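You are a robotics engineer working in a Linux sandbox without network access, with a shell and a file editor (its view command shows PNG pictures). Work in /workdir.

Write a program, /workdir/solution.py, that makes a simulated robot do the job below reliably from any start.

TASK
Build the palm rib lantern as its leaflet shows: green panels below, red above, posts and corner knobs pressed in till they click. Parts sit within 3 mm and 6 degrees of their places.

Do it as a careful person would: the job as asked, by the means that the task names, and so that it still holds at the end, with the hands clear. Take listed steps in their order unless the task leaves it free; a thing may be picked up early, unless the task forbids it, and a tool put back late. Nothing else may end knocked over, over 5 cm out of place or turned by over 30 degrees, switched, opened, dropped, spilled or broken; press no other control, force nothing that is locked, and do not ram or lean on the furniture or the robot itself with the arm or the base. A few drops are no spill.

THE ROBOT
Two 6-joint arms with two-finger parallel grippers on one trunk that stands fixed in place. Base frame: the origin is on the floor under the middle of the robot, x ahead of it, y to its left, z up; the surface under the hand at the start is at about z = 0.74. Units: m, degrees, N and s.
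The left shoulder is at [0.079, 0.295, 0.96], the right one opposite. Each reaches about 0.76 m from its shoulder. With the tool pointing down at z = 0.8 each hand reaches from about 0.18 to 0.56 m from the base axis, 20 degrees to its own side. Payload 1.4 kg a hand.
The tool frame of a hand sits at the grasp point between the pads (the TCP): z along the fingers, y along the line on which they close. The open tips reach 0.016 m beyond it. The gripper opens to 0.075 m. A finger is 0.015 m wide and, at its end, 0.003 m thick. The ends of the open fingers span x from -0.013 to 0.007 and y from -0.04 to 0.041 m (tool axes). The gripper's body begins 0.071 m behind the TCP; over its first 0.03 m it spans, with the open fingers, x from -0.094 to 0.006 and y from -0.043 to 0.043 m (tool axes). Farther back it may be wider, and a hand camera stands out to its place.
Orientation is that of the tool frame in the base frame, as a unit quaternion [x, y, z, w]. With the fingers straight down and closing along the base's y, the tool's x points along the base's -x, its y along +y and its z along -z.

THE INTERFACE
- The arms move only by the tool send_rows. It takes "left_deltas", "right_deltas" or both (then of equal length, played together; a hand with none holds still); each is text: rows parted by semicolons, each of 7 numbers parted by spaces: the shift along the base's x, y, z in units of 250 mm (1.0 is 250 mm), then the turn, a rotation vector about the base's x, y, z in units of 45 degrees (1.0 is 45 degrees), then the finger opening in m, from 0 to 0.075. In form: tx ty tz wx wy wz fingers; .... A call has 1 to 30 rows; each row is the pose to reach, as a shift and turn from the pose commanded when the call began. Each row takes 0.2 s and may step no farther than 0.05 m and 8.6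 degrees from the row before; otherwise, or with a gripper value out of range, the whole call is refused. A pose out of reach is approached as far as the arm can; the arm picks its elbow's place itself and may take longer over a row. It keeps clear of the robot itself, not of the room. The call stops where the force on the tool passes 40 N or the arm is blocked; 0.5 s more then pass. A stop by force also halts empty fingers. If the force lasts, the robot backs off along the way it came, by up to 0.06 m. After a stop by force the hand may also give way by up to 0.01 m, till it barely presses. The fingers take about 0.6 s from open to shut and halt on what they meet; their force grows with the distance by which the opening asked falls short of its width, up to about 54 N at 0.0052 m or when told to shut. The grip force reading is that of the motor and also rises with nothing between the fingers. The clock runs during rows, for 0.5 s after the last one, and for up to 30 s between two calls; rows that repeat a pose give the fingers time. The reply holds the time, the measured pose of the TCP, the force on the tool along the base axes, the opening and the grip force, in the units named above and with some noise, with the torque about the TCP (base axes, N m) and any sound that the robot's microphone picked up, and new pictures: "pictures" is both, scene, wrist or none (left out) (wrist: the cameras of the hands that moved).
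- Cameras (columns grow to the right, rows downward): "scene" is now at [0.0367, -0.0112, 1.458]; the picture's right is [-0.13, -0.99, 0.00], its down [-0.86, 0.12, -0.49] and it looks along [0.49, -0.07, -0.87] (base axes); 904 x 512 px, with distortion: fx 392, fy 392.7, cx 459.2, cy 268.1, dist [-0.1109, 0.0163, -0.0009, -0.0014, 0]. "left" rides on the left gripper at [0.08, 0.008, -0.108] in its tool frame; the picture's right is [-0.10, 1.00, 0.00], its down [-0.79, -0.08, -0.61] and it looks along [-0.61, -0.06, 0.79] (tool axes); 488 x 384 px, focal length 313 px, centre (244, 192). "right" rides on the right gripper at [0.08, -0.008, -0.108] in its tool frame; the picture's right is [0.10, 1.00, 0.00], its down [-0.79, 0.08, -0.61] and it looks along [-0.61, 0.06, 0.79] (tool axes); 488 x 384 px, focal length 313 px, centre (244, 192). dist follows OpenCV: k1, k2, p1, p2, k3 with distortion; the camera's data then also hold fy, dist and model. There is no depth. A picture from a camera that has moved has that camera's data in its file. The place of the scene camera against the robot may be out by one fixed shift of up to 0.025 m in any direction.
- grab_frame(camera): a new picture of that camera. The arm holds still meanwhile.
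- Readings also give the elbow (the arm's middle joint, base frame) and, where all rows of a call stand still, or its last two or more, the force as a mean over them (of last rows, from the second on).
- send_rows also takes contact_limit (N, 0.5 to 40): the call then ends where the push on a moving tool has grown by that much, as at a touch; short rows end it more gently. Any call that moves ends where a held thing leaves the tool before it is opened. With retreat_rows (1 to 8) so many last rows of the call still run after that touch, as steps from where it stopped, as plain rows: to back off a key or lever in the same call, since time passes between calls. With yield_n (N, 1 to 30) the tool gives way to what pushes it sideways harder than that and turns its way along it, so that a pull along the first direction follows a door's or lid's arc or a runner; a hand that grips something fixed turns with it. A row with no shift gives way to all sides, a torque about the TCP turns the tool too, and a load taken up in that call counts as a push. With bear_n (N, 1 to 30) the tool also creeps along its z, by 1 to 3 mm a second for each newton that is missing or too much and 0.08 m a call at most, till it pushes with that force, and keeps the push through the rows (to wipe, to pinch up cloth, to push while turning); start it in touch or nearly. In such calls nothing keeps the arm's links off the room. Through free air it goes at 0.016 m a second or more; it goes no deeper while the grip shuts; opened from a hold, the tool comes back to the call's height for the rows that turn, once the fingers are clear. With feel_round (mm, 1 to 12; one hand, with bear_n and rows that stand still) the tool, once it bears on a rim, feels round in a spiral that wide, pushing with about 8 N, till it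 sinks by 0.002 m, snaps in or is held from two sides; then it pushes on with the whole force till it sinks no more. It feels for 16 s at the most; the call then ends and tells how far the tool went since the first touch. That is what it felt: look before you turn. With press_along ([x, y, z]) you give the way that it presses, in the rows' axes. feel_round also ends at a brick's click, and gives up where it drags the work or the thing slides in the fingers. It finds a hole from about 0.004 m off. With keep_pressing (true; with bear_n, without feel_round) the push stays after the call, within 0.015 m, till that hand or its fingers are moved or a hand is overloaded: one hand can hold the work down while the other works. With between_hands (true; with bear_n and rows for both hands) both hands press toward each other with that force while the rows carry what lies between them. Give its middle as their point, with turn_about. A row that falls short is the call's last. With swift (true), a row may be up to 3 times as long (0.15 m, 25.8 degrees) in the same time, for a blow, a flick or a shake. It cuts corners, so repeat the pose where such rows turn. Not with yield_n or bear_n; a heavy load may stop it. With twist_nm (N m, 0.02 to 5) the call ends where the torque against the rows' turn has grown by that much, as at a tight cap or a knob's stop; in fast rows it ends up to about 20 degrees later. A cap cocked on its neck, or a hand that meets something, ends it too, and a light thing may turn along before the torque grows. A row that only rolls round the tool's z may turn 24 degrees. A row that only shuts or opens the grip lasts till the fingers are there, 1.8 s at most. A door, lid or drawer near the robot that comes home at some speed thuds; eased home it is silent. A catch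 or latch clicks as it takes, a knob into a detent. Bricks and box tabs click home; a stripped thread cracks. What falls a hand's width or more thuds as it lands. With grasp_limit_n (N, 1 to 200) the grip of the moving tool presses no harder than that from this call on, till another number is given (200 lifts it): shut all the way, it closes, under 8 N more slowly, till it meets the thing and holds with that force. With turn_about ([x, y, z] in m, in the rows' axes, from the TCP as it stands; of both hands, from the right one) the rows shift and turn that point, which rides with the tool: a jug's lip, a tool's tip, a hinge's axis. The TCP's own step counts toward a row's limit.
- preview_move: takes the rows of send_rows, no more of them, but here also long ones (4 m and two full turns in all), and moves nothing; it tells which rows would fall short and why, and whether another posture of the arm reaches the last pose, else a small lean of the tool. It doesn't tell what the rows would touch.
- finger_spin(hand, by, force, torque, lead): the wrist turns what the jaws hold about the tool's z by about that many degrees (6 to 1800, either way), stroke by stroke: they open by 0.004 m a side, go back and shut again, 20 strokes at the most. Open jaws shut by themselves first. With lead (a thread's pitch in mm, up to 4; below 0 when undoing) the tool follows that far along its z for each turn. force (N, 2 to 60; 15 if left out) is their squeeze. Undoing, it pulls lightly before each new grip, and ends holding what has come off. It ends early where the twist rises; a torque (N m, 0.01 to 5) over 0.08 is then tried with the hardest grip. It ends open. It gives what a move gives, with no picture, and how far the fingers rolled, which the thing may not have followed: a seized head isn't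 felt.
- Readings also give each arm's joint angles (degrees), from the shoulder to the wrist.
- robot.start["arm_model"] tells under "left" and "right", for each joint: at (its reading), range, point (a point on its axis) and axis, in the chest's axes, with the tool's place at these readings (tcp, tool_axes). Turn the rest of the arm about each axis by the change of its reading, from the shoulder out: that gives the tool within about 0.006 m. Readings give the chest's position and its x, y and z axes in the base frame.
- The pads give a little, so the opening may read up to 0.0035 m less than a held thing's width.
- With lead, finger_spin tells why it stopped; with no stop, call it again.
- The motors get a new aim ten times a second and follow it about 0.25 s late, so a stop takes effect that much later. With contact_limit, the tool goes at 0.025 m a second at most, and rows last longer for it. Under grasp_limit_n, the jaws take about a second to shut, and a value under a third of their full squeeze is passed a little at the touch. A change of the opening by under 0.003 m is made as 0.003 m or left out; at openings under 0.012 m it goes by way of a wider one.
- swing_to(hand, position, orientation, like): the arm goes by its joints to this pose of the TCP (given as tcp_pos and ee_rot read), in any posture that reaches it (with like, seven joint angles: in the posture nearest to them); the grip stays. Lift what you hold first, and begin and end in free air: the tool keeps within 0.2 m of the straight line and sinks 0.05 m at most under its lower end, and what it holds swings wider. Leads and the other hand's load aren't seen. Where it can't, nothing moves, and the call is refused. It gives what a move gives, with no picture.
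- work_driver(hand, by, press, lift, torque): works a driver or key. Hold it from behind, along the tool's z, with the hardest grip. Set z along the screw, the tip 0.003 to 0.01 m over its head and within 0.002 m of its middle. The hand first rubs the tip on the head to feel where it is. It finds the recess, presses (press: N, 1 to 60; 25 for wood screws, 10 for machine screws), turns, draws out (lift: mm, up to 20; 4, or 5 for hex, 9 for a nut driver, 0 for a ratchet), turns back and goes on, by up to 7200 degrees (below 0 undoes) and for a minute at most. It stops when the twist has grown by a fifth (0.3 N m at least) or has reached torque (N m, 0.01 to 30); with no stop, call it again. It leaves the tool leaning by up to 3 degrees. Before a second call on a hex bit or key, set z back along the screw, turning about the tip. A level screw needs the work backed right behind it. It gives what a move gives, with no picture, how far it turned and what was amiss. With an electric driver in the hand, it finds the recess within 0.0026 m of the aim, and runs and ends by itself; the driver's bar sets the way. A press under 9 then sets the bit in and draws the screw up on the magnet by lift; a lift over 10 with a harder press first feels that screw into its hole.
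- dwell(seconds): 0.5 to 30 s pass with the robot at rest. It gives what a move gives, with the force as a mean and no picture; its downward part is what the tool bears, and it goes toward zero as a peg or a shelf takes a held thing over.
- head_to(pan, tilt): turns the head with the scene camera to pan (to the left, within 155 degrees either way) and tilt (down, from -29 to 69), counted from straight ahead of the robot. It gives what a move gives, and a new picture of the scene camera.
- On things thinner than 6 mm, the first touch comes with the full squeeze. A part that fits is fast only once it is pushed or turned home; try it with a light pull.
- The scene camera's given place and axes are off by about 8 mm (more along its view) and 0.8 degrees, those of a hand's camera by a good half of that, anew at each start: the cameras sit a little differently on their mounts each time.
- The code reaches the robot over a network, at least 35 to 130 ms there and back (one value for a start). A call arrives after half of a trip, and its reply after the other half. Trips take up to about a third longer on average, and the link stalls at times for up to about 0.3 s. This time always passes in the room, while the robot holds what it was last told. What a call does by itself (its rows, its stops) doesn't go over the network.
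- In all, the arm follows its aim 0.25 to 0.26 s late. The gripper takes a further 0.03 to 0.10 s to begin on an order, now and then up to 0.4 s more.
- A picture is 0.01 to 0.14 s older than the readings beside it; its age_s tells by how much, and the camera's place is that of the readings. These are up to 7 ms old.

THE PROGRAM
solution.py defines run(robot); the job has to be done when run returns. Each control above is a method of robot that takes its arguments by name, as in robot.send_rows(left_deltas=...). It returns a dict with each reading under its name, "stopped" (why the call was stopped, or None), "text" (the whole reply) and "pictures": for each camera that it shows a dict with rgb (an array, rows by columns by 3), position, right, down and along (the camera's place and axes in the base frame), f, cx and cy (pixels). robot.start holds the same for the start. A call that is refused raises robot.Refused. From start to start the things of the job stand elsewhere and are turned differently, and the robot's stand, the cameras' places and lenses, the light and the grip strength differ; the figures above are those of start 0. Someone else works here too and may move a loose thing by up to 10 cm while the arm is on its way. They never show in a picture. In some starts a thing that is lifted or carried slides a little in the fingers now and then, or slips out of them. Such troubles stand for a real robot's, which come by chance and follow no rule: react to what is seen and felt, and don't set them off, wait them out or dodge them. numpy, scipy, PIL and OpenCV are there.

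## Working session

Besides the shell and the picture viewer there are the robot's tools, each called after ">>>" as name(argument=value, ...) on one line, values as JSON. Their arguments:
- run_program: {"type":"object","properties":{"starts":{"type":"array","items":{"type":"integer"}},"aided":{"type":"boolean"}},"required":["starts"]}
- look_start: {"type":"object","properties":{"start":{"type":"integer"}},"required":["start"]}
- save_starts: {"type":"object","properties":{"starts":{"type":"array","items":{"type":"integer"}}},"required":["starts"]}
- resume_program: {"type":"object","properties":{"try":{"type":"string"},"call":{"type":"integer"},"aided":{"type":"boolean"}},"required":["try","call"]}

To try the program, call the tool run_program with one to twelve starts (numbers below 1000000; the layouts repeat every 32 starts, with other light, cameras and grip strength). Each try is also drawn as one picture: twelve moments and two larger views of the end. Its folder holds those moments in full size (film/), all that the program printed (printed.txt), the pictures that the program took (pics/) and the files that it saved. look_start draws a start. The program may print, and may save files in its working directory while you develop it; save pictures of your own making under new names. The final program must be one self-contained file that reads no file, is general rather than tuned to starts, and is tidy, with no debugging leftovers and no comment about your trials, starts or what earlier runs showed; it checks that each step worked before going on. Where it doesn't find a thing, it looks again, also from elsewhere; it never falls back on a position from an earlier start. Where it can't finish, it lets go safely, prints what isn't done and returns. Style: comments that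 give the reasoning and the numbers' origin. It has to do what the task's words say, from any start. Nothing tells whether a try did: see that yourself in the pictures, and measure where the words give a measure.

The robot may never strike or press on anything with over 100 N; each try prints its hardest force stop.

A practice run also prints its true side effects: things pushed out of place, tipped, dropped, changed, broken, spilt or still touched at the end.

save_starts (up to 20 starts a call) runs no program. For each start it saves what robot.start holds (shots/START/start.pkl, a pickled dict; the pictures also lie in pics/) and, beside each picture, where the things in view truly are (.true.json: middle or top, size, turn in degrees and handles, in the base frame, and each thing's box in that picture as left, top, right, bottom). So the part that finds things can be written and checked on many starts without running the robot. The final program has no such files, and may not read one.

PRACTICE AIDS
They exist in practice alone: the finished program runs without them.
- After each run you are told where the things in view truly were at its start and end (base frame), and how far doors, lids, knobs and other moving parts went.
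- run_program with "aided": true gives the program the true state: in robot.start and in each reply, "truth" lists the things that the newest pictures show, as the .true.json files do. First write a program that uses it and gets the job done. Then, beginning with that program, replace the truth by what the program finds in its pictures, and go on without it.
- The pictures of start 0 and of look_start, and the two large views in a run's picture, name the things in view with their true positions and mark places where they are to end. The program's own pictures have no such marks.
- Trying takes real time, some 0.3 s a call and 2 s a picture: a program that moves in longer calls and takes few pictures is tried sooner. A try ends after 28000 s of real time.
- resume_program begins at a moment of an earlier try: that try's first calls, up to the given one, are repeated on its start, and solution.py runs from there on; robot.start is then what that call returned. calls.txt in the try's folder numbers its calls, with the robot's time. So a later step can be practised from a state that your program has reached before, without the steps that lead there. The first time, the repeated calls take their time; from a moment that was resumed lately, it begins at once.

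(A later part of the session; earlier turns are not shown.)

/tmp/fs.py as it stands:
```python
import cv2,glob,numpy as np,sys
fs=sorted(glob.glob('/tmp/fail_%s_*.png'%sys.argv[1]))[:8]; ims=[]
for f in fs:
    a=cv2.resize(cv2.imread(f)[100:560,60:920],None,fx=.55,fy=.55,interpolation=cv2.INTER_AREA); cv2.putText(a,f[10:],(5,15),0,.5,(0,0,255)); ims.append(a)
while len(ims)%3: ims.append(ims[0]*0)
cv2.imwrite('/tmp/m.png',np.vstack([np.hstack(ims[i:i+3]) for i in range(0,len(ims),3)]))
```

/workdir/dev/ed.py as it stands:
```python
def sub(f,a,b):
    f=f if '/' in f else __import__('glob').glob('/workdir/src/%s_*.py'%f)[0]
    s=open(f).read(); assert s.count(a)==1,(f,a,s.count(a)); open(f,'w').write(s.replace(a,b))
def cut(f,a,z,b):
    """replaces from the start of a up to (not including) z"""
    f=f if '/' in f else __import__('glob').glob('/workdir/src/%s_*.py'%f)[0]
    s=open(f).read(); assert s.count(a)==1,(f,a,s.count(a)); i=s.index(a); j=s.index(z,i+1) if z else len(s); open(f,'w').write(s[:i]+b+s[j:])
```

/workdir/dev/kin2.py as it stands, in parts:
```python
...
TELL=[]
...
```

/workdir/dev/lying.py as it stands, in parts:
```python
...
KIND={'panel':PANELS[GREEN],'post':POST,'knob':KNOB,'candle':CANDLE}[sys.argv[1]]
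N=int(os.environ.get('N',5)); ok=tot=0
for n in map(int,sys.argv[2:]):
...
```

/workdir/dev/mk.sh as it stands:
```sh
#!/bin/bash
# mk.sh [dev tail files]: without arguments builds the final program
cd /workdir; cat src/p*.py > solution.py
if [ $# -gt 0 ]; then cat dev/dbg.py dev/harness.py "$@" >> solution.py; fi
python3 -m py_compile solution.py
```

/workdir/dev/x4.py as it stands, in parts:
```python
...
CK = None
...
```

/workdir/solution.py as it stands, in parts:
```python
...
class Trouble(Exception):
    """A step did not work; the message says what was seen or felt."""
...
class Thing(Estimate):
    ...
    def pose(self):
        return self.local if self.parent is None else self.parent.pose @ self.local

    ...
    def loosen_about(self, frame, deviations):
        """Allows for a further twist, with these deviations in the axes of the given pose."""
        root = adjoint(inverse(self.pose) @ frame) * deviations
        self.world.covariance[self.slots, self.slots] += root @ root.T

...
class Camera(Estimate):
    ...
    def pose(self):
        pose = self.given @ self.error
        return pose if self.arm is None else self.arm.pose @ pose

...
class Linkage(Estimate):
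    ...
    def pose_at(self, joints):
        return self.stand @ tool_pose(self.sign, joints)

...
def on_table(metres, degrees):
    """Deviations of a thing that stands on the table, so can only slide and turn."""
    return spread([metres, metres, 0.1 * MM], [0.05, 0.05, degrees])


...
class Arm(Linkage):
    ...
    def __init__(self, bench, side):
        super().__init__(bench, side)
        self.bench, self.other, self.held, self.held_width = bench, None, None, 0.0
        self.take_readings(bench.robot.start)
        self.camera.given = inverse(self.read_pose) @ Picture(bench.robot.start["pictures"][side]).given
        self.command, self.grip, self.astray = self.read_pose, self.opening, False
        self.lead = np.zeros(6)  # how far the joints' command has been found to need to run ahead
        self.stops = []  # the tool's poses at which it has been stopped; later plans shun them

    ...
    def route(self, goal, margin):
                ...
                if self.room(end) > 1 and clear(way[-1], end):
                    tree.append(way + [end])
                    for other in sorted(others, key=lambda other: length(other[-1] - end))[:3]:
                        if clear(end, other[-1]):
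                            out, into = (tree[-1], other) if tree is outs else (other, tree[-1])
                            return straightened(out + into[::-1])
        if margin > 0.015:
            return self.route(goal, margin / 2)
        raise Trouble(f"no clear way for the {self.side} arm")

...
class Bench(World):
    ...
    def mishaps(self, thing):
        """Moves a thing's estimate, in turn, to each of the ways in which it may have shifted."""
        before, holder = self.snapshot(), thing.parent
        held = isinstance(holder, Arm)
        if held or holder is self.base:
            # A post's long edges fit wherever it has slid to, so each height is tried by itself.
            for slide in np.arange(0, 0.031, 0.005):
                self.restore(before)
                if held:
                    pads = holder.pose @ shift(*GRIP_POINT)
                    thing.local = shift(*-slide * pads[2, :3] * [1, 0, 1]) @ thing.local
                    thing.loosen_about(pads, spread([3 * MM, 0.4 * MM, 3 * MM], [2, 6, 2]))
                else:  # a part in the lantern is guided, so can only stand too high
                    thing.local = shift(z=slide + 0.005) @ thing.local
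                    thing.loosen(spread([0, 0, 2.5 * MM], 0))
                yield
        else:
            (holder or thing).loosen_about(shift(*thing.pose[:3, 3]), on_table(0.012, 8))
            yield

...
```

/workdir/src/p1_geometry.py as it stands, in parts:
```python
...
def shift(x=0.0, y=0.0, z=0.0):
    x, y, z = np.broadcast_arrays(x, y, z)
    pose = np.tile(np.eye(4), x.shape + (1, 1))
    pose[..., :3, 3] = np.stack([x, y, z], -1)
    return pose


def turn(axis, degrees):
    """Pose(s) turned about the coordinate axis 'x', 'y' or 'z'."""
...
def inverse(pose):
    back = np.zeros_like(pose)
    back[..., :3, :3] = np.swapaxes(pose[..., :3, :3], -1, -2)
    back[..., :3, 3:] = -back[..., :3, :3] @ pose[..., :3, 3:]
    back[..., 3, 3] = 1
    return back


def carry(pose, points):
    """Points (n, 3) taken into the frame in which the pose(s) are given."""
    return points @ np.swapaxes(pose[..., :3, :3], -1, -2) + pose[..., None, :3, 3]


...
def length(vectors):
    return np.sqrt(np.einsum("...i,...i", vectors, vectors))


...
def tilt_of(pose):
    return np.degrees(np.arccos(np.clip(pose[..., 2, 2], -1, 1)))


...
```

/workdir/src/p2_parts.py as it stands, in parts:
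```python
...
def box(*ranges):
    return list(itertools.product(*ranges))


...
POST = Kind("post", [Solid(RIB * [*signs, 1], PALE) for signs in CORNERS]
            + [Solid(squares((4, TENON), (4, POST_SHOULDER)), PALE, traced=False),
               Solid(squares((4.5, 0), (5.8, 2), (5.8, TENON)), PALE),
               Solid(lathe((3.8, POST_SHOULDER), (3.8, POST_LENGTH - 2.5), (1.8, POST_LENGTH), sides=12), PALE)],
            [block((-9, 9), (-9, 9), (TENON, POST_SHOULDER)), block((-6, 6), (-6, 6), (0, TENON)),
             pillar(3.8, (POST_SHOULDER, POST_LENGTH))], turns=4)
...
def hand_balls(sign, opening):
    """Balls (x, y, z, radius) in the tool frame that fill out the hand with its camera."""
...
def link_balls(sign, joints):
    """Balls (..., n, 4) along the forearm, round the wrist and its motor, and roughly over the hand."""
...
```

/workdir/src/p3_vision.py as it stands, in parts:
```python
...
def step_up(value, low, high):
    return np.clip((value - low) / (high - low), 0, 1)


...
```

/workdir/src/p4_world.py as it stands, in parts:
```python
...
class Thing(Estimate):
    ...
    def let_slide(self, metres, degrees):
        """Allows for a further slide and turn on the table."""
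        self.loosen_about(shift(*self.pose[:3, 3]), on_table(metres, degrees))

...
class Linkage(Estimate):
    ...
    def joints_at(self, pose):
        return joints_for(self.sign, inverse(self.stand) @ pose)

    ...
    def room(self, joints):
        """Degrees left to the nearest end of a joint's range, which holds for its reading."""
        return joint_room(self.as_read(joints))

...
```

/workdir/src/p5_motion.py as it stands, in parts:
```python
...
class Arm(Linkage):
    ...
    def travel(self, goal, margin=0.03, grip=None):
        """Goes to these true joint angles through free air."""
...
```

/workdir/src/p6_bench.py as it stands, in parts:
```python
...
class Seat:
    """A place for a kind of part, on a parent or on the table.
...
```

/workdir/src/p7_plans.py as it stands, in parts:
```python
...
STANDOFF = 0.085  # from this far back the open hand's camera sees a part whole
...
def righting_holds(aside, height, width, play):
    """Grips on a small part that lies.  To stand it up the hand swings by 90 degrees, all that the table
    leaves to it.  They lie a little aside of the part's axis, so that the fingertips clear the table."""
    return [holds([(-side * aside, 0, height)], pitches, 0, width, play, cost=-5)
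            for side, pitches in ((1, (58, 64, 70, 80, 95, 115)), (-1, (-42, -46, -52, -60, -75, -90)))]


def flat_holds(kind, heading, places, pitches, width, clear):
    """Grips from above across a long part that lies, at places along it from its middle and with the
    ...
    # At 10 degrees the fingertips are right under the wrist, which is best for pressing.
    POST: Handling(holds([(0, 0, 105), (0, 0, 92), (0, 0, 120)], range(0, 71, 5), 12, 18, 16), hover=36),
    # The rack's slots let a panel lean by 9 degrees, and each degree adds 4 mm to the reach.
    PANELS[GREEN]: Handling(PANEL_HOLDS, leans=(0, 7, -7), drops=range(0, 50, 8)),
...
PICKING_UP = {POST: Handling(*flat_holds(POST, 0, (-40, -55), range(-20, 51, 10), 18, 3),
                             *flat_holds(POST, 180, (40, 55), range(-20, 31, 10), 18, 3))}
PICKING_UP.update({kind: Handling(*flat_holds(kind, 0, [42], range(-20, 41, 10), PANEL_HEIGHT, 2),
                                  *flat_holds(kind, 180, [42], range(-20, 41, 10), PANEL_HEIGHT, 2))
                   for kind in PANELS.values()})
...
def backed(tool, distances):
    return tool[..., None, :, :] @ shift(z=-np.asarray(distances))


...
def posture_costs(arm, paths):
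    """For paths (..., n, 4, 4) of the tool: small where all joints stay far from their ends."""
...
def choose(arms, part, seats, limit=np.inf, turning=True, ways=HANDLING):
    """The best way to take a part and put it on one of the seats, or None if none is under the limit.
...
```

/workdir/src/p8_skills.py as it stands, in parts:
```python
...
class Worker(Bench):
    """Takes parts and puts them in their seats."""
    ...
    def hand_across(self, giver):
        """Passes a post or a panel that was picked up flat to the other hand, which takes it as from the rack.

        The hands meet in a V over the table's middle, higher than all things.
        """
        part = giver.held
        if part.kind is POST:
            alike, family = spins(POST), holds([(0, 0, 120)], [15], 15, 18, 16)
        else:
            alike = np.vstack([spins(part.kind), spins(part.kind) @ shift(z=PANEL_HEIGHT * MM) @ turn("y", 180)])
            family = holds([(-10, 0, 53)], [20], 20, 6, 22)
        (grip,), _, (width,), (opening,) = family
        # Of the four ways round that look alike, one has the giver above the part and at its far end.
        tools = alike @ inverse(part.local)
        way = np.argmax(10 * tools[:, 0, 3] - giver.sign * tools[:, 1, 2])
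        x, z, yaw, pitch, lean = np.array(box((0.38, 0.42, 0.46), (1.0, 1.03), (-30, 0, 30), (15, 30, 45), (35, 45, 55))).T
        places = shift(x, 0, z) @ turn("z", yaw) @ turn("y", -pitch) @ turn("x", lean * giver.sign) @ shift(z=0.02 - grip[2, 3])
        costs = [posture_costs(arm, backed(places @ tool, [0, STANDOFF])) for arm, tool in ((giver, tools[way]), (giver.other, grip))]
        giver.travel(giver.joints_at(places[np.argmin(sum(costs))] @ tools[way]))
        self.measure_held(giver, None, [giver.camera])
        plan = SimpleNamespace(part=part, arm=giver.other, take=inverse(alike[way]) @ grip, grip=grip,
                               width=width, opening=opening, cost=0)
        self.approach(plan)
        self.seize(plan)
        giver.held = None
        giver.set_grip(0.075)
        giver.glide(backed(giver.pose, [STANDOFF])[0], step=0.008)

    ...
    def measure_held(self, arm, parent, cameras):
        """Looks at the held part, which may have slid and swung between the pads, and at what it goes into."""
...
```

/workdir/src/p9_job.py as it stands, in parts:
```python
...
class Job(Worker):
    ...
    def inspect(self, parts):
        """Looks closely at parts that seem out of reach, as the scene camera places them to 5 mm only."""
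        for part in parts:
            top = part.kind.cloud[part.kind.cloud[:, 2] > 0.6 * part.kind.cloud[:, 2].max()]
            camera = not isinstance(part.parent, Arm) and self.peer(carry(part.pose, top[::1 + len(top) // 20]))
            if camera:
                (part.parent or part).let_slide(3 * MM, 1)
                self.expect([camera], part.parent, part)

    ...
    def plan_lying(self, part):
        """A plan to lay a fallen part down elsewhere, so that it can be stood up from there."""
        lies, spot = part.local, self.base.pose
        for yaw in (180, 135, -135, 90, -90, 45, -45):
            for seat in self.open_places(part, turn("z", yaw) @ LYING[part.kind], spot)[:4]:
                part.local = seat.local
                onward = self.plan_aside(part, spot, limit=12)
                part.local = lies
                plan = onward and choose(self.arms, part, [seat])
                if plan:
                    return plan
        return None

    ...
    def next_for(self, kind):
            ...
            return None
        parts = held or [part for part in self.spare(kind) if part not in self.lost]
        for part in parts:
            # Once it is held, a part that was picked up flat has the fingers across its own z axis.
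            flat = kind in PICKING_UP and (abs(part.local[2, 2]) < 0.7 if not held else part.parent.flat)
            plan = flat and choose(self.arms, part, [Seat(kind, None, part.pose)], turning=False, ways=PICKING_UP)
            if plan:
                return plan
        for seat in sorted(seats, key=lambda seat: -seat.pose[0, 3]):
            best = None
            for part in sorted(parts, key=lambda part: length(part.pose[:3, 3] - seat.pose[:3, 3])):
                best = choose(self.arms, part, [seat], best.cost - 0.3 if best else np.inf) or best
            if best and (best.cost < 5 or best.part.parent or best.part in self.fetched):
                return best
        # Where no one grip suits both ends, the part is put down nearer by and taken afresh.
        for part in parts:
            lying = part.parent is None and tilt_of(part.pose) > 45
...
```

```bash
cd /workdir; python3 - <<'E'
exec(open('/workdir/dev/ed.py').read())
cut('p9',"        for part in parts:\n            # Once it is held","        for seat in sorted(seats",'''        for part in parts if kind in PICKING_UP else []:
            # Only one that was picked up flat is held less than 50 mm from its foot.
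            flat = inverse(part.local)[2, 3] < 0.05 if held else tilt_of(part.pose) > 45
            plan = flat and choose(self.arms, part, [Seat(kind, None, part.pose)], turning=False, ways=PICKING_UP)
            if plan:
                return plan
''')
d='/workdir/dev/lying.py'
sub(d,"N=int(os.environ","""_sz0=Worker.seize
def s2(self,plan):
    if isinstance(plan.part.parent,Arm):
        A,B=[np.c_[carry(a.pose,hand_balls(a.sign,a.opening)[:,:3]),hand_balls(a.sign,a.opening)[:,3]] for a in self.arms]
        L=[link_balls(a.sign,a.joints)[:10] for a in self.arms]; A2,B2=np.vstack([A,L[0]]),np.vstack([B,L[1]])
        TELL.append('[gap %.0f %.0f low %.0f room %.0f %.0f]'%(*[1e3*(length(a[:,None,:3]-b[:,:3])-a[:,None,3]-b[:,3]).min() for a,b in ((A,B),(A2,B2))],1e3*min((A2[:,2]-A2[:,3]).min(),(B2[:,2]-B2[:,3]).min(),carry(plan.part.pose,plan.part.kind.cloud)[:,2].min()),*[a.room(a.joints) for a in self.arms]))
    _sz0(self,plan)
Worker.seize=s2
N=int(os.environ""")
E
rm -f /tmp/fail_*; export OMP_NUM_THREADS=1 OPENBLAS_NUM_THREADS=1; (N=3 python3 dev/lying.py panel 0 1 2 3 4 5 6 7 > /tmp/l1.txt 2>&1 & N=3 python3 dev/lying.py post 0 1 2 3 4 5 6 7 > /tmp/l2.txt 2>&1; wait); cut -c1-200 /tmp/l1.txt /tmp/l2.txt
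```

```text
0 0 ok [424. 113.] axis -114 greL:1.7/90>436,140 [gap 28 28 low 953 room 64 32] greR:2.1/20/d8  1s
0 1 ok [449. 163.] axis -4 greL:2.8/90>418,165 [gap 24 24 low 963 room 58 36] greR:0.7/20/d8  1s
0 2 ok [435. 149.] axis -52 greL:1.4/90>416,172 [gap 25 25 low 963 room 58 36] greR:0.8/20/d8  0s
1 0 ok [350. 480.] axis 128 greL:0.9/90>368,456 [gap 25 25 low 963 room 58 36] greR:0.7/20/d8  0s
1 1 ok [318. 369.] axis -165 greL:2.0/90>346,376 [gap 25 25 low 963 room 58 36] greR:0.8/20/d8  0s
1 2 ok [436. 113.] axis -116 greL:0.9/90>448,139 [gap 25 25 low 963 room 58 36] greR:1.7/20/d8  1s
2 0 ok [452. 135.] axis 156 greL:12.6/90>478,122 [gap 13 13 low 927 room 27 45] greR:2.6/20/d8  1s
2 1 ok [434. 159.] axis -117 greL:0.9/90>447,185 [gap 25 25 low 963 room 58 36] greR:2.6/20/d8  0s
2 2 ok [455. 165.] axis 91 greL:0.9/90>455,135 [gap 25 25 low 963 room 58 36] greR:0.8/20/d8  0s
3 0 ok [396. 142.] axis 161 greL:2.2/90>424,132 [gap 25 25 low 963 room 58 36] greR:0.8/20/d8  0s
3 1 ok [388. 179.] axis 88 greL:0.9/90>386,148 [gap 25 25 low 963 room 58 36] greR:0.8/20/d8  0s
3 2 ok [482. 100.] axis 164 greL:2.4/90>511,91 [gap 24 24 low 963 room 58 36] greR:0.8/20/d8  1s
4 0 ok [443. 160.] axis -136 greL:1.0/90>464,180 [gap 25 25 low 963 room 58 36] greR:2.0/20/d8  0s
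4 1 ok [506. 209.] axis -101 greL:0.9/90>511,237 [gap 25 25 low 963 room 58 36] greR:0.8/20/d8  0s
4 2 FAIL [378. 117.] axis 89 {'Trouble: no green panel can be reached.'} 1s
5 0 ok [558. 258.] axis 177 greL:4.4/90>588,257 [gap 25 25 low 963 room 58 36] greR:0.7/20/d8  1s
5 1 ok [541. 115.] axis -21 greL:5.6/90>513,126 [gap 25 25 low 963 room 58 36] greR:0.8/20/d8  1s
6 0 ok [267. 112.] axis -68 greR:1.1/90>255,139 [gap 25 25 low 963 room 35 58] greL:1.8/20/d8  1s
6 1 ok [501. -13.] axis 14 greL:3.2/90>472,-20 [gap 17 17 low 963 room 38 36] greR:1.1/20/d8  0s
6 2 ok [322. 146.] axis -10 greL:2.3/90>292,151 [gap 25 25 low 963 room 58 35] greR:1.1/20/d8  0s
7 0 ok [251. 129.] axis -1 greR:1.0/90>220,129 [gap 25 25 low 963 room 35 58] greL:0.8/20/d8  0s
7 1 ok [482.  18.] axis 59 greL:1.4/90>466,-7 [gap 22 22 low 963 room 47 35] greR:0.8/20/d8  0s
7 2 FAIL [584. 196.] axis -18 {'Trouble: no green panel can be reached.'} 1s
21 of 23
0 0 ok [455. -52.] axis -127 posR:0.1/80>502,11 [gap 51 51 low 939 room 50 39] posL:0.1/15  1s
0 1 ok [455. -85.] axis 82 posR:3.2/120>443,-164 [gap 74 74 low 895 room 49 31] posL:0.2/15  1s
0 2 ok [ 470. -160.] axis -96 posR:0.6/80>479,-80 [gap 51 51 low 939 room 50 39] posL:0.2/15  1s
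1 0 ok [509. -93.] axis 73 posR:3.8/110>485,-169 [gap 67 67 low 914 room 51 30] posL:0.2/15  1s
1 1 ok [496. -16.] axis 73 posR:0.3/100>473,-92 [gap 45 45 low 945 room 53 33] posL:1.2/15  0s
1 2 ok [ 440. -183.] axis 141 posR:0.5/80>502,-233 [gap 51 51 low 939 room 50 39] posL:0.1/15  0s
2 0 FAIL [ 517. -176.] axis -115 {'Trouble: no post can be reached.'} 3s
2 1 FAIL [ 529. -163.] axis -107 {'Trouble: no post can be reached.'} 4s
2 2 FAIL [ 552. -108.] axis 92 {'Trouble: no post can be reached.'} 4s
3 0 FAIL [527. -69.] axis 113 {'Trouble: no post can be reached.'} 3s
3 1 ok [479. -16.] axis -65 posL:0.2/100>444,56 [gap 45 45 low 945 room 33 53] posR:0.1/15  1s
3 2 ok [474. -13.] axis -89 posL:4.3/100>473,66 [gap 44 44 low 946 room 33 53] posR:0.1/15  1s
4 0 ok [472. -22.] axis -76 posL:0.3/100>452,55 [gap 45 45 low 945 room 33 53] posR:0.1/15  1s
4 1 ok [477. -99.] axis -69 posR:3.2/80>448,-24 [gap 19 19 low 939 room 38 46] posL:0.2/15  1s
4 2 ok [532.  73.] axis -11 posL:0.0/100>453,87 [gap 44 44 low 945 room 33 53] posR:0.1/15  0s
5 0 ok [ 371. -127.] axis -43 posR:4.9/70>312,-72 [gap 4 4 low 931 room 42 47] posL:0.2/15  1s
5 1 ok [ 338. -143.] axis 31 posR:0.0/100>269,-183 [gap 44 44 low 946 room 53 33] posL:0.1/15  1s
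5 2 ok [423. -88.] axis 39 posR:2.7/120>360,-138 [gap 74 74 low 896 room 49 31] posL:0.1/15  1s
6 0 FAIL [ 386. -155.] axis 50 posR:0.1/100>334,-216 [gap 44 44 low 945 room 53 33] {'Trouble: no post can be reached.'} 0s
6 1 ok [ 369. -215.] axis -168 posR:0.0/80>446,-198 [gap 51 51 low 940 room 50 39] posL:0.2/15  1s
6 2 FAIL [ 376. -138.] axis -2 {'Trouble: no post can be reached.'} 1s
7 0 FAIL [ 348. -182.] axis -139 {'Trouble: no post can be reached.'} 1s
7 1 ok [ 417. -150.] axis -145 posR:0.7/90>482,-103 [gap 76 76 low 939 room 43 40] posL:0.2/15  1s
7 2 ok [ 410. -150.] axis 159 posR:0.3/80>484,-178 [gap 51 51 low 939 room 50 39] posL:0.2/15  1s
17 of 24
```

```bash
cd /workdir; python3 - <<'E'
exec(open('/workdir/dev/ed.py').read())
sub('p7',"""12, 18, 16), hover=36),""","""12, 18, 16),
                   *righting_holds(4, 105, 18, 16), hover=36),""")
sub('p7','''"""Grips on a small part that lies.''','''"""Grips on a part that lies.''')
sub('p7',"*flat_holds(POST, 180, (40, 55), range(-20, 31, 10), 18, 3))}","*flat_holds(POST, 180, [52], range(-20, 11, 10), 18, 3))}")
sub('p7',"flat_holds(kind, 0, [42], range(-20, 41, 10)","flat_holds(kind, 0, [42], range(-20, 31, 10)")
sub('p7',"flat_holds(kind, 180, [42], range(-20, 41, 10)","flat_holds(kind, 180, [42], range(-20, 31, 10)")
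cut('p8',"        x, z, yaw, pitch, lean =","        self.measure_held(giver, None",'''        x, z, yaw, pitch, lean = np.array(box((0.38, 0.42, 0.46), (1.0, 1.04), (-30, 0, 30), (15, 30, 45), (35, 45, 55))).T
        places = shift(x, 0, z) @ turn("z", yaw) @ turn("y", -pitch) @ turn("x", lean * giver.sign) @ shift(z=0.02 - grip[2, 3])
        costs = 0
        for arm, tool in ((giver, tools[way]), (giver.other, grip)):
            gaps = arm.gaps(np.nan_to_num(arm.joints_at(places @ tool)), skip=[part], others=arm.PARKED)
            costs = costs + posture_costs(arm, backed(places @ tool, [0, STANDOFF])) + 10 * step_up(gaps, 0.04, 0.01)
        giver.travel(giver.joints_at(places[np.argmin(costs)] @ tools[way]))
''')
E
rm -f /tmp/fail_*; export OMP_NUM_THREADS=1 OPENBLAS_NUM_THREADS=1; (N=3 python3 dev/lying.py knob 0 1 2 3 4 5 6 7 > /tmp/l1.txt 2>&1 & N=3 python3 dev/lying.py post 0 1 2 3 4 5 6 7 > /tmp/l2.txt 2>&1;  N=3 python3 dev/lying.py candle 0 1 2 3 4 5 6 7 > /tmp/l3.txt 2>&1; wait); cut -c1-140 /tmp/l1.txt /tmp/l3.txt; grep -v "ok.*gap [4-9]" /tmp/l2.txt
```

```text
Still running in the background as job /tmp/bash_jobs.1000/2ece6360045e (pid 9986).
```

```bash
cut -c1-140 /tmp/l1.txt /tmp/l3.txt; grep -v "ok.*gap [4-9]" /tmp/l2.txt; kill -- -$(cat /tmp/bash_jobs.1000/2ece6360045e/pid)
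```

```text
0 0 ok [315. -95.] axis -24 knoR:15.4/52>440,-139 knoR:0.4/20  3s
0 1 FAIL [ 304. -120.] axis 72 {'Trouble: no knob can be reached.'} 293s
0 2 ok [ 403. -137.] axis 166 knoR:9.3/42/d6>320,-319 knoR:0.5/20  3s
1 0 ok [538. -64.] axis -162 knoR:9.3/42/d6>340,-239 knoR:0.1/15  3s
1 1 FAIL [ 399. -109.] axis 48 {'Trouble: no knob can be reached.'} 246s
1 2 ok [551. -74.] axis -139 knoR:7.0/42/d6>340,-239 knoR:0.1/15  2s
2 0 ok [545. -59.] axis -37 knoR:18.5/95/d3>408,-208 knoL:9.0/42  15s
2 1 ok [500. -23.] axis 62 knoL:9.9/42/d6>340,200 knoL:0.1/15  2s
0 0 ok [276. 122.] axis 152 canR:7.9/90>394,-214 canR:5.7/42  2s
0 1 ok [345. 133.] axis -138 canR:7.6/46>380,-239 canR:0.0/10  1s
0 2 ok [279. 108.] axis 129 canL:9.0/75>461,-159 canR:4.3/42  2s
1 0 ok [501.  95.] axis 112 canR:10.0/90>394,-214 canR:5.7/42  3s
1 1 ok [469. 120.] axis 10 canL:9.5/115>394,-185 canR:5.0/42  3s
1 2 ok [485.  80.] axis 94 canL:9.6/90>394,-185 canR:5.0/42  3s
2 0 ok [455. -84.] axis 38 canR:9.8/95>394,-445 canR:6.3/42  2s
2 1 ok [ 445. -313.] axis -179 canR:4.5/42  1s
2 2 ok [ 503. -266.] axis 109 canR:6.0/42>340,-319 canR:0.0/10  1s
3 0 ok [239. 291.] axis 34 canL:8.4/58>500,60 canL:0.0/10  1s
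3 1 ok [264. 161.] axis 41 canL:7.4/58>500,60 canL:0.0/10  1s
3 2 ok [330. 171.] axis -94 canL:8.6/90>361,460 canL:6.6/42  1s
4 0 ok [334. 206.] axis -164 canL:7.2/90>361,480 canL:6.5/42  1s
4 1 ok [282. 247.] axis -141 canL:7.3/90>361,480 canL:6.5/42  1s
4 2 ok [327. 110.] axis 179 canL:8.7/90>361,480 canL:6.5/42  1s
5 0 ok [ 367. -100.] axis -0 canR:8.8/80>374,-194 canR:6.0/42  2s
5 1 ok [ 350. -130.] axis -109 canR:4.6/42  1s
5 2 ok [ 412. -139.] axis -72 canR:7.8/90>394,-194 canL:6.6/42  2s
6 0 FAIL [333. 246.] axis -54 {'Trouble: no candle can be reached.'} 35s
6 1 ok [257. 263.] axis 17 canL:9.4/80>394,385 canL:5.6/42  3s
6 2 ok [271. 239.] axis 38 canL:9.7/80>394,385 canL:5.6/42  3s
7 0 ok [ 304. -179.] axis 13 canR:9.1/80>534,-154 canL:7.4/42  4s
7 1 FAIL [ 223. -112.] axis -175 {'Trouble: no candle can be reached.'} 62s
7 2 ok [ 237. -136.] axis -56 canR:7.2/50>500,-139 canR:0.0/10  1s
22 of 24
2 0 ok [ 517. -176.] axis -115 posR:12.8/58>603,-234 posR:1.2/25  1s
2 1 ok [ 529. -163.] axis -107 posR:10.1/64>603,-234 posR:1.5/25  1s
2 2 FAIL [ 552. -108.] axis 92 {'Trouble: no post can be reached.'} 7s
3 0 FAIL [527. -69.] axis 113 {'Trouble: no post can be reached.'} 6s
4 1 ok [477. -99.] axis -69 posR:3.2/80>448,-24 [gap 19 19 low 939 room 38 46] posL:0.2/15  1s
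6 0 FAIL [ 386. -155.] axis 50 posR:0.1/100>334,-216 [gap 44 44 low 955 room 53 35] {'Trouble: no post can be reached.'} 0s
6 2 FAIL [ 376. -138.] axis -2 {'Trouble: no post can be reached.'} 1s
7 0 ok [ 348. -182.] axis -139 posR:10.1/60>496,-386 posR:0.3/15  1s
20 of 24
```

```bash
cd /workdir; python3 - <<'E'
exec(open('/workdir/dev/ed.py').read())
sub('p9',"""        lies, spot = part.local, self.base.pose
""","""        lies, spot = part.local, self.base.pose
        if not choose(self.arms, part, [Seat(part.kind, None, lies)]):
            return None
""")
E
rm -f /tmp/fail_*; export OMP_NUM_THREADS=1 OPENBLAS_NUM_THREADS=1; (N=3 timeout 550 python3 dev/lying.py knob 0 1 2 3 > /tmp/l1.txt 2>&1 & N=3 timeout 550 python3 dev/lying.py knob 4 5 6 7 > /tmp/l2.txt 2>&1; wait); cut -c1-140 /tmp/l1.txt /tmp/l2.txt; python3 /tmp/fs.py knob
```

```text
0 0 ok [315. -95.] axis -24 knoR:15.4/52>440,-139 knoR:0.4/20  3s
0 1 FAIL [ 304. -120.] axis 72 {'Trouble: no knob can be reached.'} 31s
0 2 ok [ 403. -137.] axis 166 knoR:9.3/42/d6>320,-319 knoR:0.5/20  3s
1 0 ok [538. -64.] axis -162 knoR:9.3/42/d6>340,-239 knoR:0.1/15  3s
1 1 FAIL [ 399. -109.] axis 48 {'Trouble: no knob can be reached.'} 21s
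1 2 ok [551. -74.] axis -139 knoR:7.0/42/d6>340,-239 knoR:0.1/15  2s
2 0 FAIL [545. -59.] axis -37 {'Trouble: no knob can be reached.'} 8s
2 1 ok [500. -23.] axis 62 knoL:9.9/42/d6>340,200 knoL:0.1/15  2s
2 2 FAIL [696. -71.] axis 176 {'Trouble: no knob can be reached.'} 70s
3 0 ok [ 314. -407.] axis -96 knoR:8.9/52>380,-520 knoR:0.1/10  2s
3 1 ok [318. 174.] axis 102 knoL:6.4/42/d6>340,400 knoL:0.4/20  2s
3 2 ok [423. 147.] axis -105 knoL:9.7/115/d6>360,248 knoL:8.2/70  26s
8 of 12
4 0 ok [ 257. -147.] axis 63 knoR:19.4/90/d6>388,-151 knoR:7.1/42/d6  15s
4 1 ok [292. 183.] axis -141 knoL:7.3/90>368,191 knoL:6.1/42  9s
4 2 ok [ 505. -177.] axis -15 knoR:17.6/90>452,-179 knoL:5.7/42  4s
5 0 ok [ 277. -168.] axis 16 knoR:16.8/55/d6>380,-179 knoR:0.1/15  2s
5 1 ok [508.  58.] axis -56 knoR:10.7/42/d6>320,-199 knoR:0.1/15  3s
5 2 ok [ 324. -135.] axis -46 knoR:9.1/52>380,-139 knoR:0.1/15  2s
6 0 FAIL [ 490. -389.] axis -8 knoR:11.9/95/d6>388,-268 knoL:7.9/42 knoL:7.9/42 knoL:7.9/42 knoL:7.9/42 knoL:7.9/42 knoL:7.9/42 {'Trouble: n
6 1 ok [ 604. -138.] axis -134 knoR:7.6/42/d6>320,-259 knoR:0.1/15  3s
6 2 ok [ 375. -209.] axis 50 knoR:14.8/95/d6>348,-288 knoR:8.4/46  14s
7 0 ok [ 435. -236.] axis -75 knoR:12.0/42/d6>280,-359 knoR:0.4/15  3s
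7 1 ok [488.  27.] axis 72 knoL:6.9/42/d6>380,400 knoL:0.1/10  2s
7 2 FAIL [463. -46.] axis -177 {'Trouble: no knob can be reached.'} 51s
10 of 12
```

View /tmp/m.png

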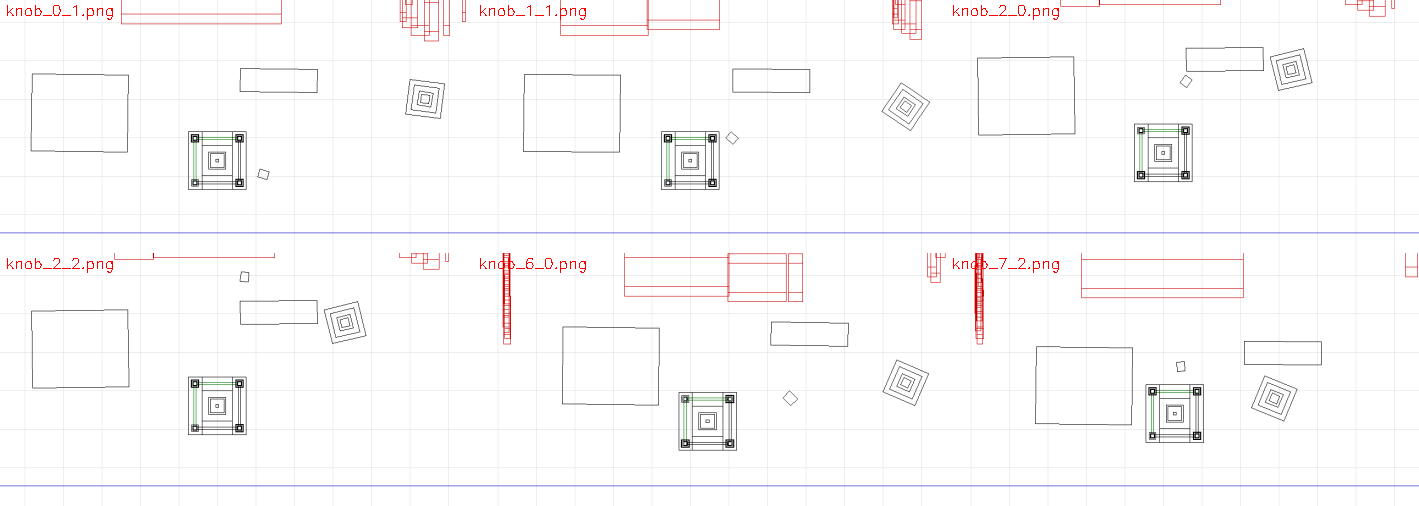

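```bash
grep "^6 0" /tmp/l2.txt
```

```text
6 0 FAIL [ 490. -389.] axis -8 knoR:11.9/95/d6>388,-268 knoL:7.9/42 knoL:7.9/42 knoL:7.9/42 knoL:7.9/42 knoL:7.9/42 knoL:7.9/42 {'Trouble: no clear way for the left arm.'} 35s
```

```bash
cd /workdir; python3 - <<'E'
exec(open('/workdir/dev/ed.py').read())
sub('p5',"""        raise Trouble(f"no clear way for the {self.side} arm")""","""        self.stops.append(self.pose_at(goal))
        raise Trouble(f"no clear way for the {self.side} arm")""")
sub('p5',"# the tool's poses at which it has been stopped; later plans shun them","# the tool's poses that it could not get to or past; later plans shun them")
sub('p6',"(holder or thing).loosen_about(shift(*thing.pose[:3, 3]), on_table(0.012, 8))","(holder or thing).let_slide(0.012, 8)")
E
cat > dev/ck.sh <<'E'
#!/bin/bash
# ck.sh 036_start33 412 [more tails] : builds the whole-job program, resuming at that checkpoint ('-' for none)
cd /workdir
if [ "$1" = "-" ]; then ck=None; shift; else ck="'/workdir/runs/$1/ck_$(printf %04d $2)_step.pkl'"; shift; shift; fi
sed "s|^CK = .*|CK = $ck|" dev/x4.py > /tmp/x4.py; dev/mk.sh /tmp/x4.py "$@"; grep '^CK' solution.py
E
chmod +x dev/ck.sh; dev/ck.sh 036_start33 412
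```

```text
CK = '/workdir/runs/036_start33/ck_0412_step.pkl'
```

>>> resume_program(try="036_start33", call=412, aided=true)

```text
start 33: the program ran to its end; ended at 2463 s after 409 calls; force stops 0; side effects: none; picture: runs/037_start33/film.png
truly, at the start (base frame, m): lantern base middle [0.471, -0.003, 0.752], turned 2.0 degrees; candle cup middle [0.6, -0.004, 0.751], turned -91.0 degrees; battery candle middle [0.6, 0.168, 0.771], turned -26.0 degrees; green woven panel middle [0.385, 0.369, 0.776], turned -90.0 degrees; green woven panel middle [0.435, 0.241, 0.776], turned -90.0 degrees; green woven panel middle [0.535, 0.369, 0.776], turned -90.0 degrees; green woven panel middle [0.485, 0.241, 0.776], turned -90.0 degrees; red woven panel middle [0.435, 0.369, 0.776], turned -90.0 degrees; red woven panel middle [0.385, 0.241, 0.776], turned -90.0 degrees; red woven panel middle [0.485, 0.369, 0.776], turned -90.0 degrees; red woven panel middle [0.535, 0.241, 0.776], turned -90.0 degrees; top frame middle [0.397, -0.415, 0.745], turned -146.0 degrees; lantern roof middle [0.312, -0.077, 0.765], turned -34.0 degrees; grooved post middle [0.55, -0.135, 0.829], turned -90.0 degrees; corner knob middle [0.328, 0.028, 0.752], turned -73.0 degrees; grooved post middle [0.55, -0.185, 0.829], turned -90.0 degrees
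truly, at the end (base frame, m): lantern base middle [0.347, 0.001, 0.752], turned -1.0 degrees; green woven panel middle [0.348, 0.059, 0.794], turned 179.0 degrees; green woven panel middle [0.289, 0.002, 0.794], turned -91.0 degrees; red woven panel middle [0.289, 0.002, 0.854], turned 89.0 degrees; red woven panel middle [0.348, 0.059, 0.854], turned -1.0 degrees; top frame middle [0.347, 0.001, 0.891], turned -1.0 degrees; lantern roof middle [0.348, 0.002, 0.913], turned -1.0 degrees; corner knob middle [0.405, 0.058, 0.908], turned -71.0 degrees; grooved post middle [0.405, 0.058, 0.829], turned -1.0 degrees; corner knob middle [0.288, -0.057, 0.908], turned -73.0 degrees; grooved post middle [0.288, -0.057, 0.829], turned -1.0 degrees; corner knob middle [0.289, 0.059, 0.908], turned 66.0 degrees; grooved post middle [0.289, 0.059, 0.829], turned 0.0 degrees; corner knob middle [0.404, -0.058, 0.908], turned -161.0 degrees
```

```bash
cd /workdir; head -60 runs/037_start33/dev.txt | cut -c1-220; grep -E "Trouble|stopped|hangs|lost:|GAVE|DONE|Not done|built|PECK" runs/037_start33/dev.txt | cut -c1-200
```

```text
  lost: ['green panel']
  look #417 left
  look #419 left
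  lost: ['green panel']
  look #424 left
== #427 t=1271 real=51 wait=34 cpu=18 green panel left cost 2.6 pitch 90 drop 0 from 369,116 to 369,116
  look #429 left | green panel [0.71, 0.72] [ 0.7 -0.2 -0.2  0.  -0.1  0.1]
  look #431 left | green panel [0.68, 0.66] [-0.8 -0.2  0.7 -0.   0.1 -0. ]
  look #433 left | green panel [0.65, 0.68] [-0.3 -0.4  0.2  0.1 -0.  -0.1]
  look #438 left | green panel [0.38, 0.35, 0.37, 0.46, 0.53, 0.52, 0.49, 0.54, 0.41, 0.38, 0.44, 0.46, 0.5, 0.55, 0.49, 0.5] [ 0. -0.  0. -0.  0.  0.]
  look #443 right | green panel [0.9, 0.85, 0.87, 0.82, 0.88, 0.85, 0.8, 0.51] [-0.2  0.7  0.5 -0.9 -0.  -0.3]
  look #445 right | green panel [0.9, 0.86, 0.86, 0.86, 0.92, 0.87, 0.82, 0.13] [-0.5 -0.4 -0.6  0.1 -0.1  0.1]
  look #447 right | green panel [0.89, 0.85, 0.87, 0.86, 0.82, 0.81, 0.59, 0.27] [-0.5 -0.  -0.3  0.2 -0.1 -0.1]
   done, off seat [-42.14 276.32 -79.26  65.2  148.56  54.92]
== #453 t=1332 real=111 wait=88 cpu=24 green panel right cost 0.8 pitch 20 drop 8 from 398,31 to 289,3
  look #456 right left | green panel [0.98, 0.69, 0.97, 0.74, 0.97, 0.7, 0.93, 0.73, 0.96, 0.69, 0.86, 0.64, 0.91, 0.42, 0.41, 0.59] [ 0.3  0.1 -1.3 -0.2 -0.   0.1] | base [None, 1.0] [-0.3  0.5 -0.3  0.  -0.  -0.1]
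  look #459 right left | green panel [0.98, 0.73, 0.98, 0.68, 0.95, 0.64, 0.92, 0.54, 0.92, 0.63, 0.9, 0.49, 0.46, 0.67, 0.43, 0.36] [-0.2 -0.1  0.8 -0.  -0.3 -0.1] | base [None, 1.0] [ 0.9  0.8  0.2  0.2 -0.2 -0. ]
     lower #465 to 140.0 push 0.0 circle 0 -> [  0.03  -0.59 140.28  -0.04  -0.18   0.23] F [-0.6, 0.3, -0.5] op 5.1 gf 60.6
     lower #466 to 130.0 push 0.0 circle 0 -> [ -0.29   0.47 129.64   0.1    0.06   0.01] F [-0.6, -0.3, -1.1] op 5.1 gf 59.5
     lower #467 to 120.0 push 0.0 circle 0 -> [  0.17   0.21 120.23  -0.16   0.15   0.12] F [0.0, -0.1, -0.3] op 5.1 gf 60.1
     lower #468 to 110.0 push 0.0 circle 0 -> [  0.49   0.42 110.38   0.07   0.14  -0.17] F [0.8, 0.6, -0.6] op 5.1 gf 59.9
     lower #469 to 80.0 push 0.0 circle 0 -> [ 0.36 -0.47 79.96  0.01 -0.16  0.16] F [0.1, 0.8, 0.6] op 5.1 gf 59.7
     lower #470 to 45.0 push 0.0 circle 0 -> [ 0.32  0.   45.31  0.12 -0.1   0.09] F [-1.5, -2.3, 0.3] op 5.1 gf 60.3
     lower #471 to 8.0 push 0.0 circle 0 -> [ 0.73 -0.16  8.36 -0.18 -0.09 -0.05] F [-0.4, -0.1, -0.6] op 5.1 gf 59.8
  look #475 right left | base [None, 1.0] [ 0.2  0.5  0.1  0.1 -0.1  0.1] | green panel [None, 0.73, None, 0.78, None, 0.7, None, 0.69, None, 0.22, None, 0.17, None, 0.23, None, 0.23] [ 0.5 -0.8  1.1 -0.7 -0.2  0.2]
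   done, off seat [ 0.1  -0.58  1.06 -0.63 -0.03  0.15]
== #481 t=1430 real=223 wait=195 cpu=29 red panel left cost 1.3 pitch 25 drop 0 from 380,245 to 405,5
  look #483 left | red panel [0.88] [ 0.9  1.1  0.2  0.5 -0.1 -0.2]
  look #485 left | red panel [0.89] [ 1.5  0.4  0.1  0.5 -0.1 -0. ]
  look #487 left | red panel [0.91] [ 1.6  0.  -0.   0.  -0.1 -0. ]
  look #493 left right | red panel [0.87, 0.84, 0.89, 0.85, 0.87, 0.82, 0.77, 0.44, 0.76, 0.4, 0.87, 0.22, 0.67, 0.13, 0.31, 0.19] [ 1.   0.1 -0.4  0.1 -0.  -0.3] | base [1.0, None] [-0.5 -0.   0.7  0.   0.1  0. ]
  look #496 left right | red panel [0.88, 0.85, 0.9, 0.85, 0.81, 0.45, 0.75, 0.46, 0.78, 0.45, 0.68, 0.21, 0.08, 0.2, 0.3, 0.18] [ 0.2 -0.   0.   0.   0.1 -0. ] | base [0.84, None] [-1.   0.2  0.3  0.1  0.1  0. ]
     lower #502 to 80.0 push 0.0 circle 0 -> [-0.67  0.14 79.97  0.05  0.22 -0.08] F [-1.2, 1.1, -0.1] op 5.1 gf 60.3
     lower #503 to 70.0 push 0.0 circle 0 -> [-0.34  0.2  68.54 -0.09 -0.12  0.03] F [-1.3, 1.1, -0.8] op 5.1 gf 59.5
     lower #504 to 60.0 push 0.0 circle 0 -> [-1.06 -0.03 58.92 -0.22  0.14 -0.19] F [1.9, -1.4, -0.6] op 5.1 gf 60.0
     lower #505 to 50.0 push 0.0 circle 0 -> [-0.02  0.19 49.08 -0.02  0.31 -0.06] F [-3.9, 3.2, -1.6] op 5.1 gf 60.7
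     lower #506 to 20.0 push 0.0 circle 0 -> [-1.27  0.94 19.64 -0.22  0.13 -0.19] F [-5.4, 4.1, -0.7] op 5.1 gf 60.0
     lower #507 to 0.0 push 0.0 circle 0 -> [-0.14  0.51  0.11 -0.04 -0.03 -0.14] F [-5.5, 4.0, -0.7] op 5.1 gf 60.4
     lower #508 to 0.0 push 2.5 circle 0 -> [ 0.44  0.63 -0.66  0.07 -0.11  0.  ] F [-1.5, 1.4, 0.8] op 5.1 gf 59.4
  look #512 left right | base [1.0, None] [-0.6  0.2  0.2  0.1  0.2 -0.1] | red panel [0.87, 0.78] [-0.1 -0.1 -0.6 -0.  -0.3  0.1]
   done, off seat [-0.1  -0.36 -0.7  -0.19 -0.22  0.24]
== #517 t=1547 real=346 wait=314 cpu=33 red panel left cost 1.5 pitch 25 drop 0 from 427,374 to 348,-53
  look #519 left | red panel [0.69, 0.3] [-0.5 -0.2 -0.  -0.2 -0.1  0.2]
  look #521 left | red panel [0.91] [-0.2 -0.2 -0.1 -0.1  0.  -0.1]
  look #523 left | red panel [0.96] [ 0.3 -0.4  0.  -0.1 -0.1  0.1]
  look #529 left right | red panel [0.94, 0.75, 0.94, 0.74, 0.93, 0.73, 0.9, 0.61, 0.92, 0.14, 0.91, 0.17, 0.37, 0.28, 0.36, 0.55] [ 1.6 -0.1 -1.  -0.  -0.4 -0.2] | base [None, None] None
  look #532 left right | red panel [0.91, 0.66, 0.92, 0.62, 0.93, 0.78, 0.9, 0.72, 0.74, 0.2, 0.85, 0.14, 0.46, 0.37, 0.35, 0.37] [-0.1  0.1  0.4  0.  -0.1 -0. ] | base [None, None] None
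     lower #538 to 80.0 push 0.0 circle 0 -> [-1.11 -0.9  80.84 -0.08 -0.23 -0.12] F [-3.1, 7.2, -2.8] op 5.1 gf 60.3
     lower #539 to 70.0 push 0.0 circle 0 -> [-0.33 -1.46 72.45 -0.13 -0.23  0.11] F [-1.6, 1.8, -1.0] op 5.1 gf 60.2
     lower #540 to 60.0 push 0.0 circle 0 -> [ 0.31 -0.32 59.49 -0.12 -0.23  0.01] F [0.4, -1.1, 0.7] op 5.1 gf 60.0
     lower #541 to 50.0 push 0.0 circle 0 -> [ 0.07 -0.14 49.71 -0.03 -0.24  0.15] F [-0.4, 0.6, 0.5] op 5.1 gf 59.9
     lower #542 to 20.0 push 0.0 circle 0 -> [-0.69 -0.73 20.93 -0.09 -0.24 -0.1 ] F [-1.0, 1.2, -1.8] op 5.1 gf 60.3
     lower #543 to 0.0 push 0.0 circle 0 -> [-0.2  -0.2   0.28 -0.08  0.01 -0.2 ] F [1.4, -2.7, 0.6] op 5.1 gf 60.2
     lower #544 to 0.0 push 2.5 circle 0 -> [-0.27 -0.08 -0.62 -0.08 -0.1  -0.2 ] F [0.5, -1.5, 1.8] op 5.1 gf 60.0
  look #548 left right | base [None, None] None | red panel [0.89, 0.67, 0.92, 0.34, 0.73, 0.35, 0.84, 0.14, 0.78, 0.14, 0.74, 0.1, 0.76, 0.11, 0.75, 0.13] [ 0.1 -0.2 -0.5  0.2  0.   0.2]
   done, off seat [ 0.11 -0.05 -0.59  0.28 -0.02  0.08]
== #553 t=1665 real=469 wait=432 cpu=38 red panel left cost 1.4 pitch 20 drop 0 from 530,249 to 346,62
  look #555 left | red panel [0.84] [ 0.9  0.3  0.3  0.3 -0.1 -0.1]
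  look #557 left | red panel [0.9] [ 0.7  0.3  0.1  0.3 -0.2  0. ]
  look #559 left | red panel [0.93] [ 0.6  0.1  0.4  0.3 -0.1  0.1]
  lost: ['green panel']
  lost: ['green panel']
     lower #712 to 8.0 push 0.0 PECK [1.43 0.82] -> [ 1.95 -0.38 13.64 -0.34 -0.56 -0.01] F [-2.8, 2.9, 0.7] op 19.7 gf 60.5
     lower #713 to 8.0 push 0.0 PECK [-1.43  0.82] -> [-1.44 -0.06  7.6   0.12 -0.21 -0.1 ] F [-0.5, 0.3, -0.4] op 19.7 gf 60.3
ALL DONE
The lantern is built.
```

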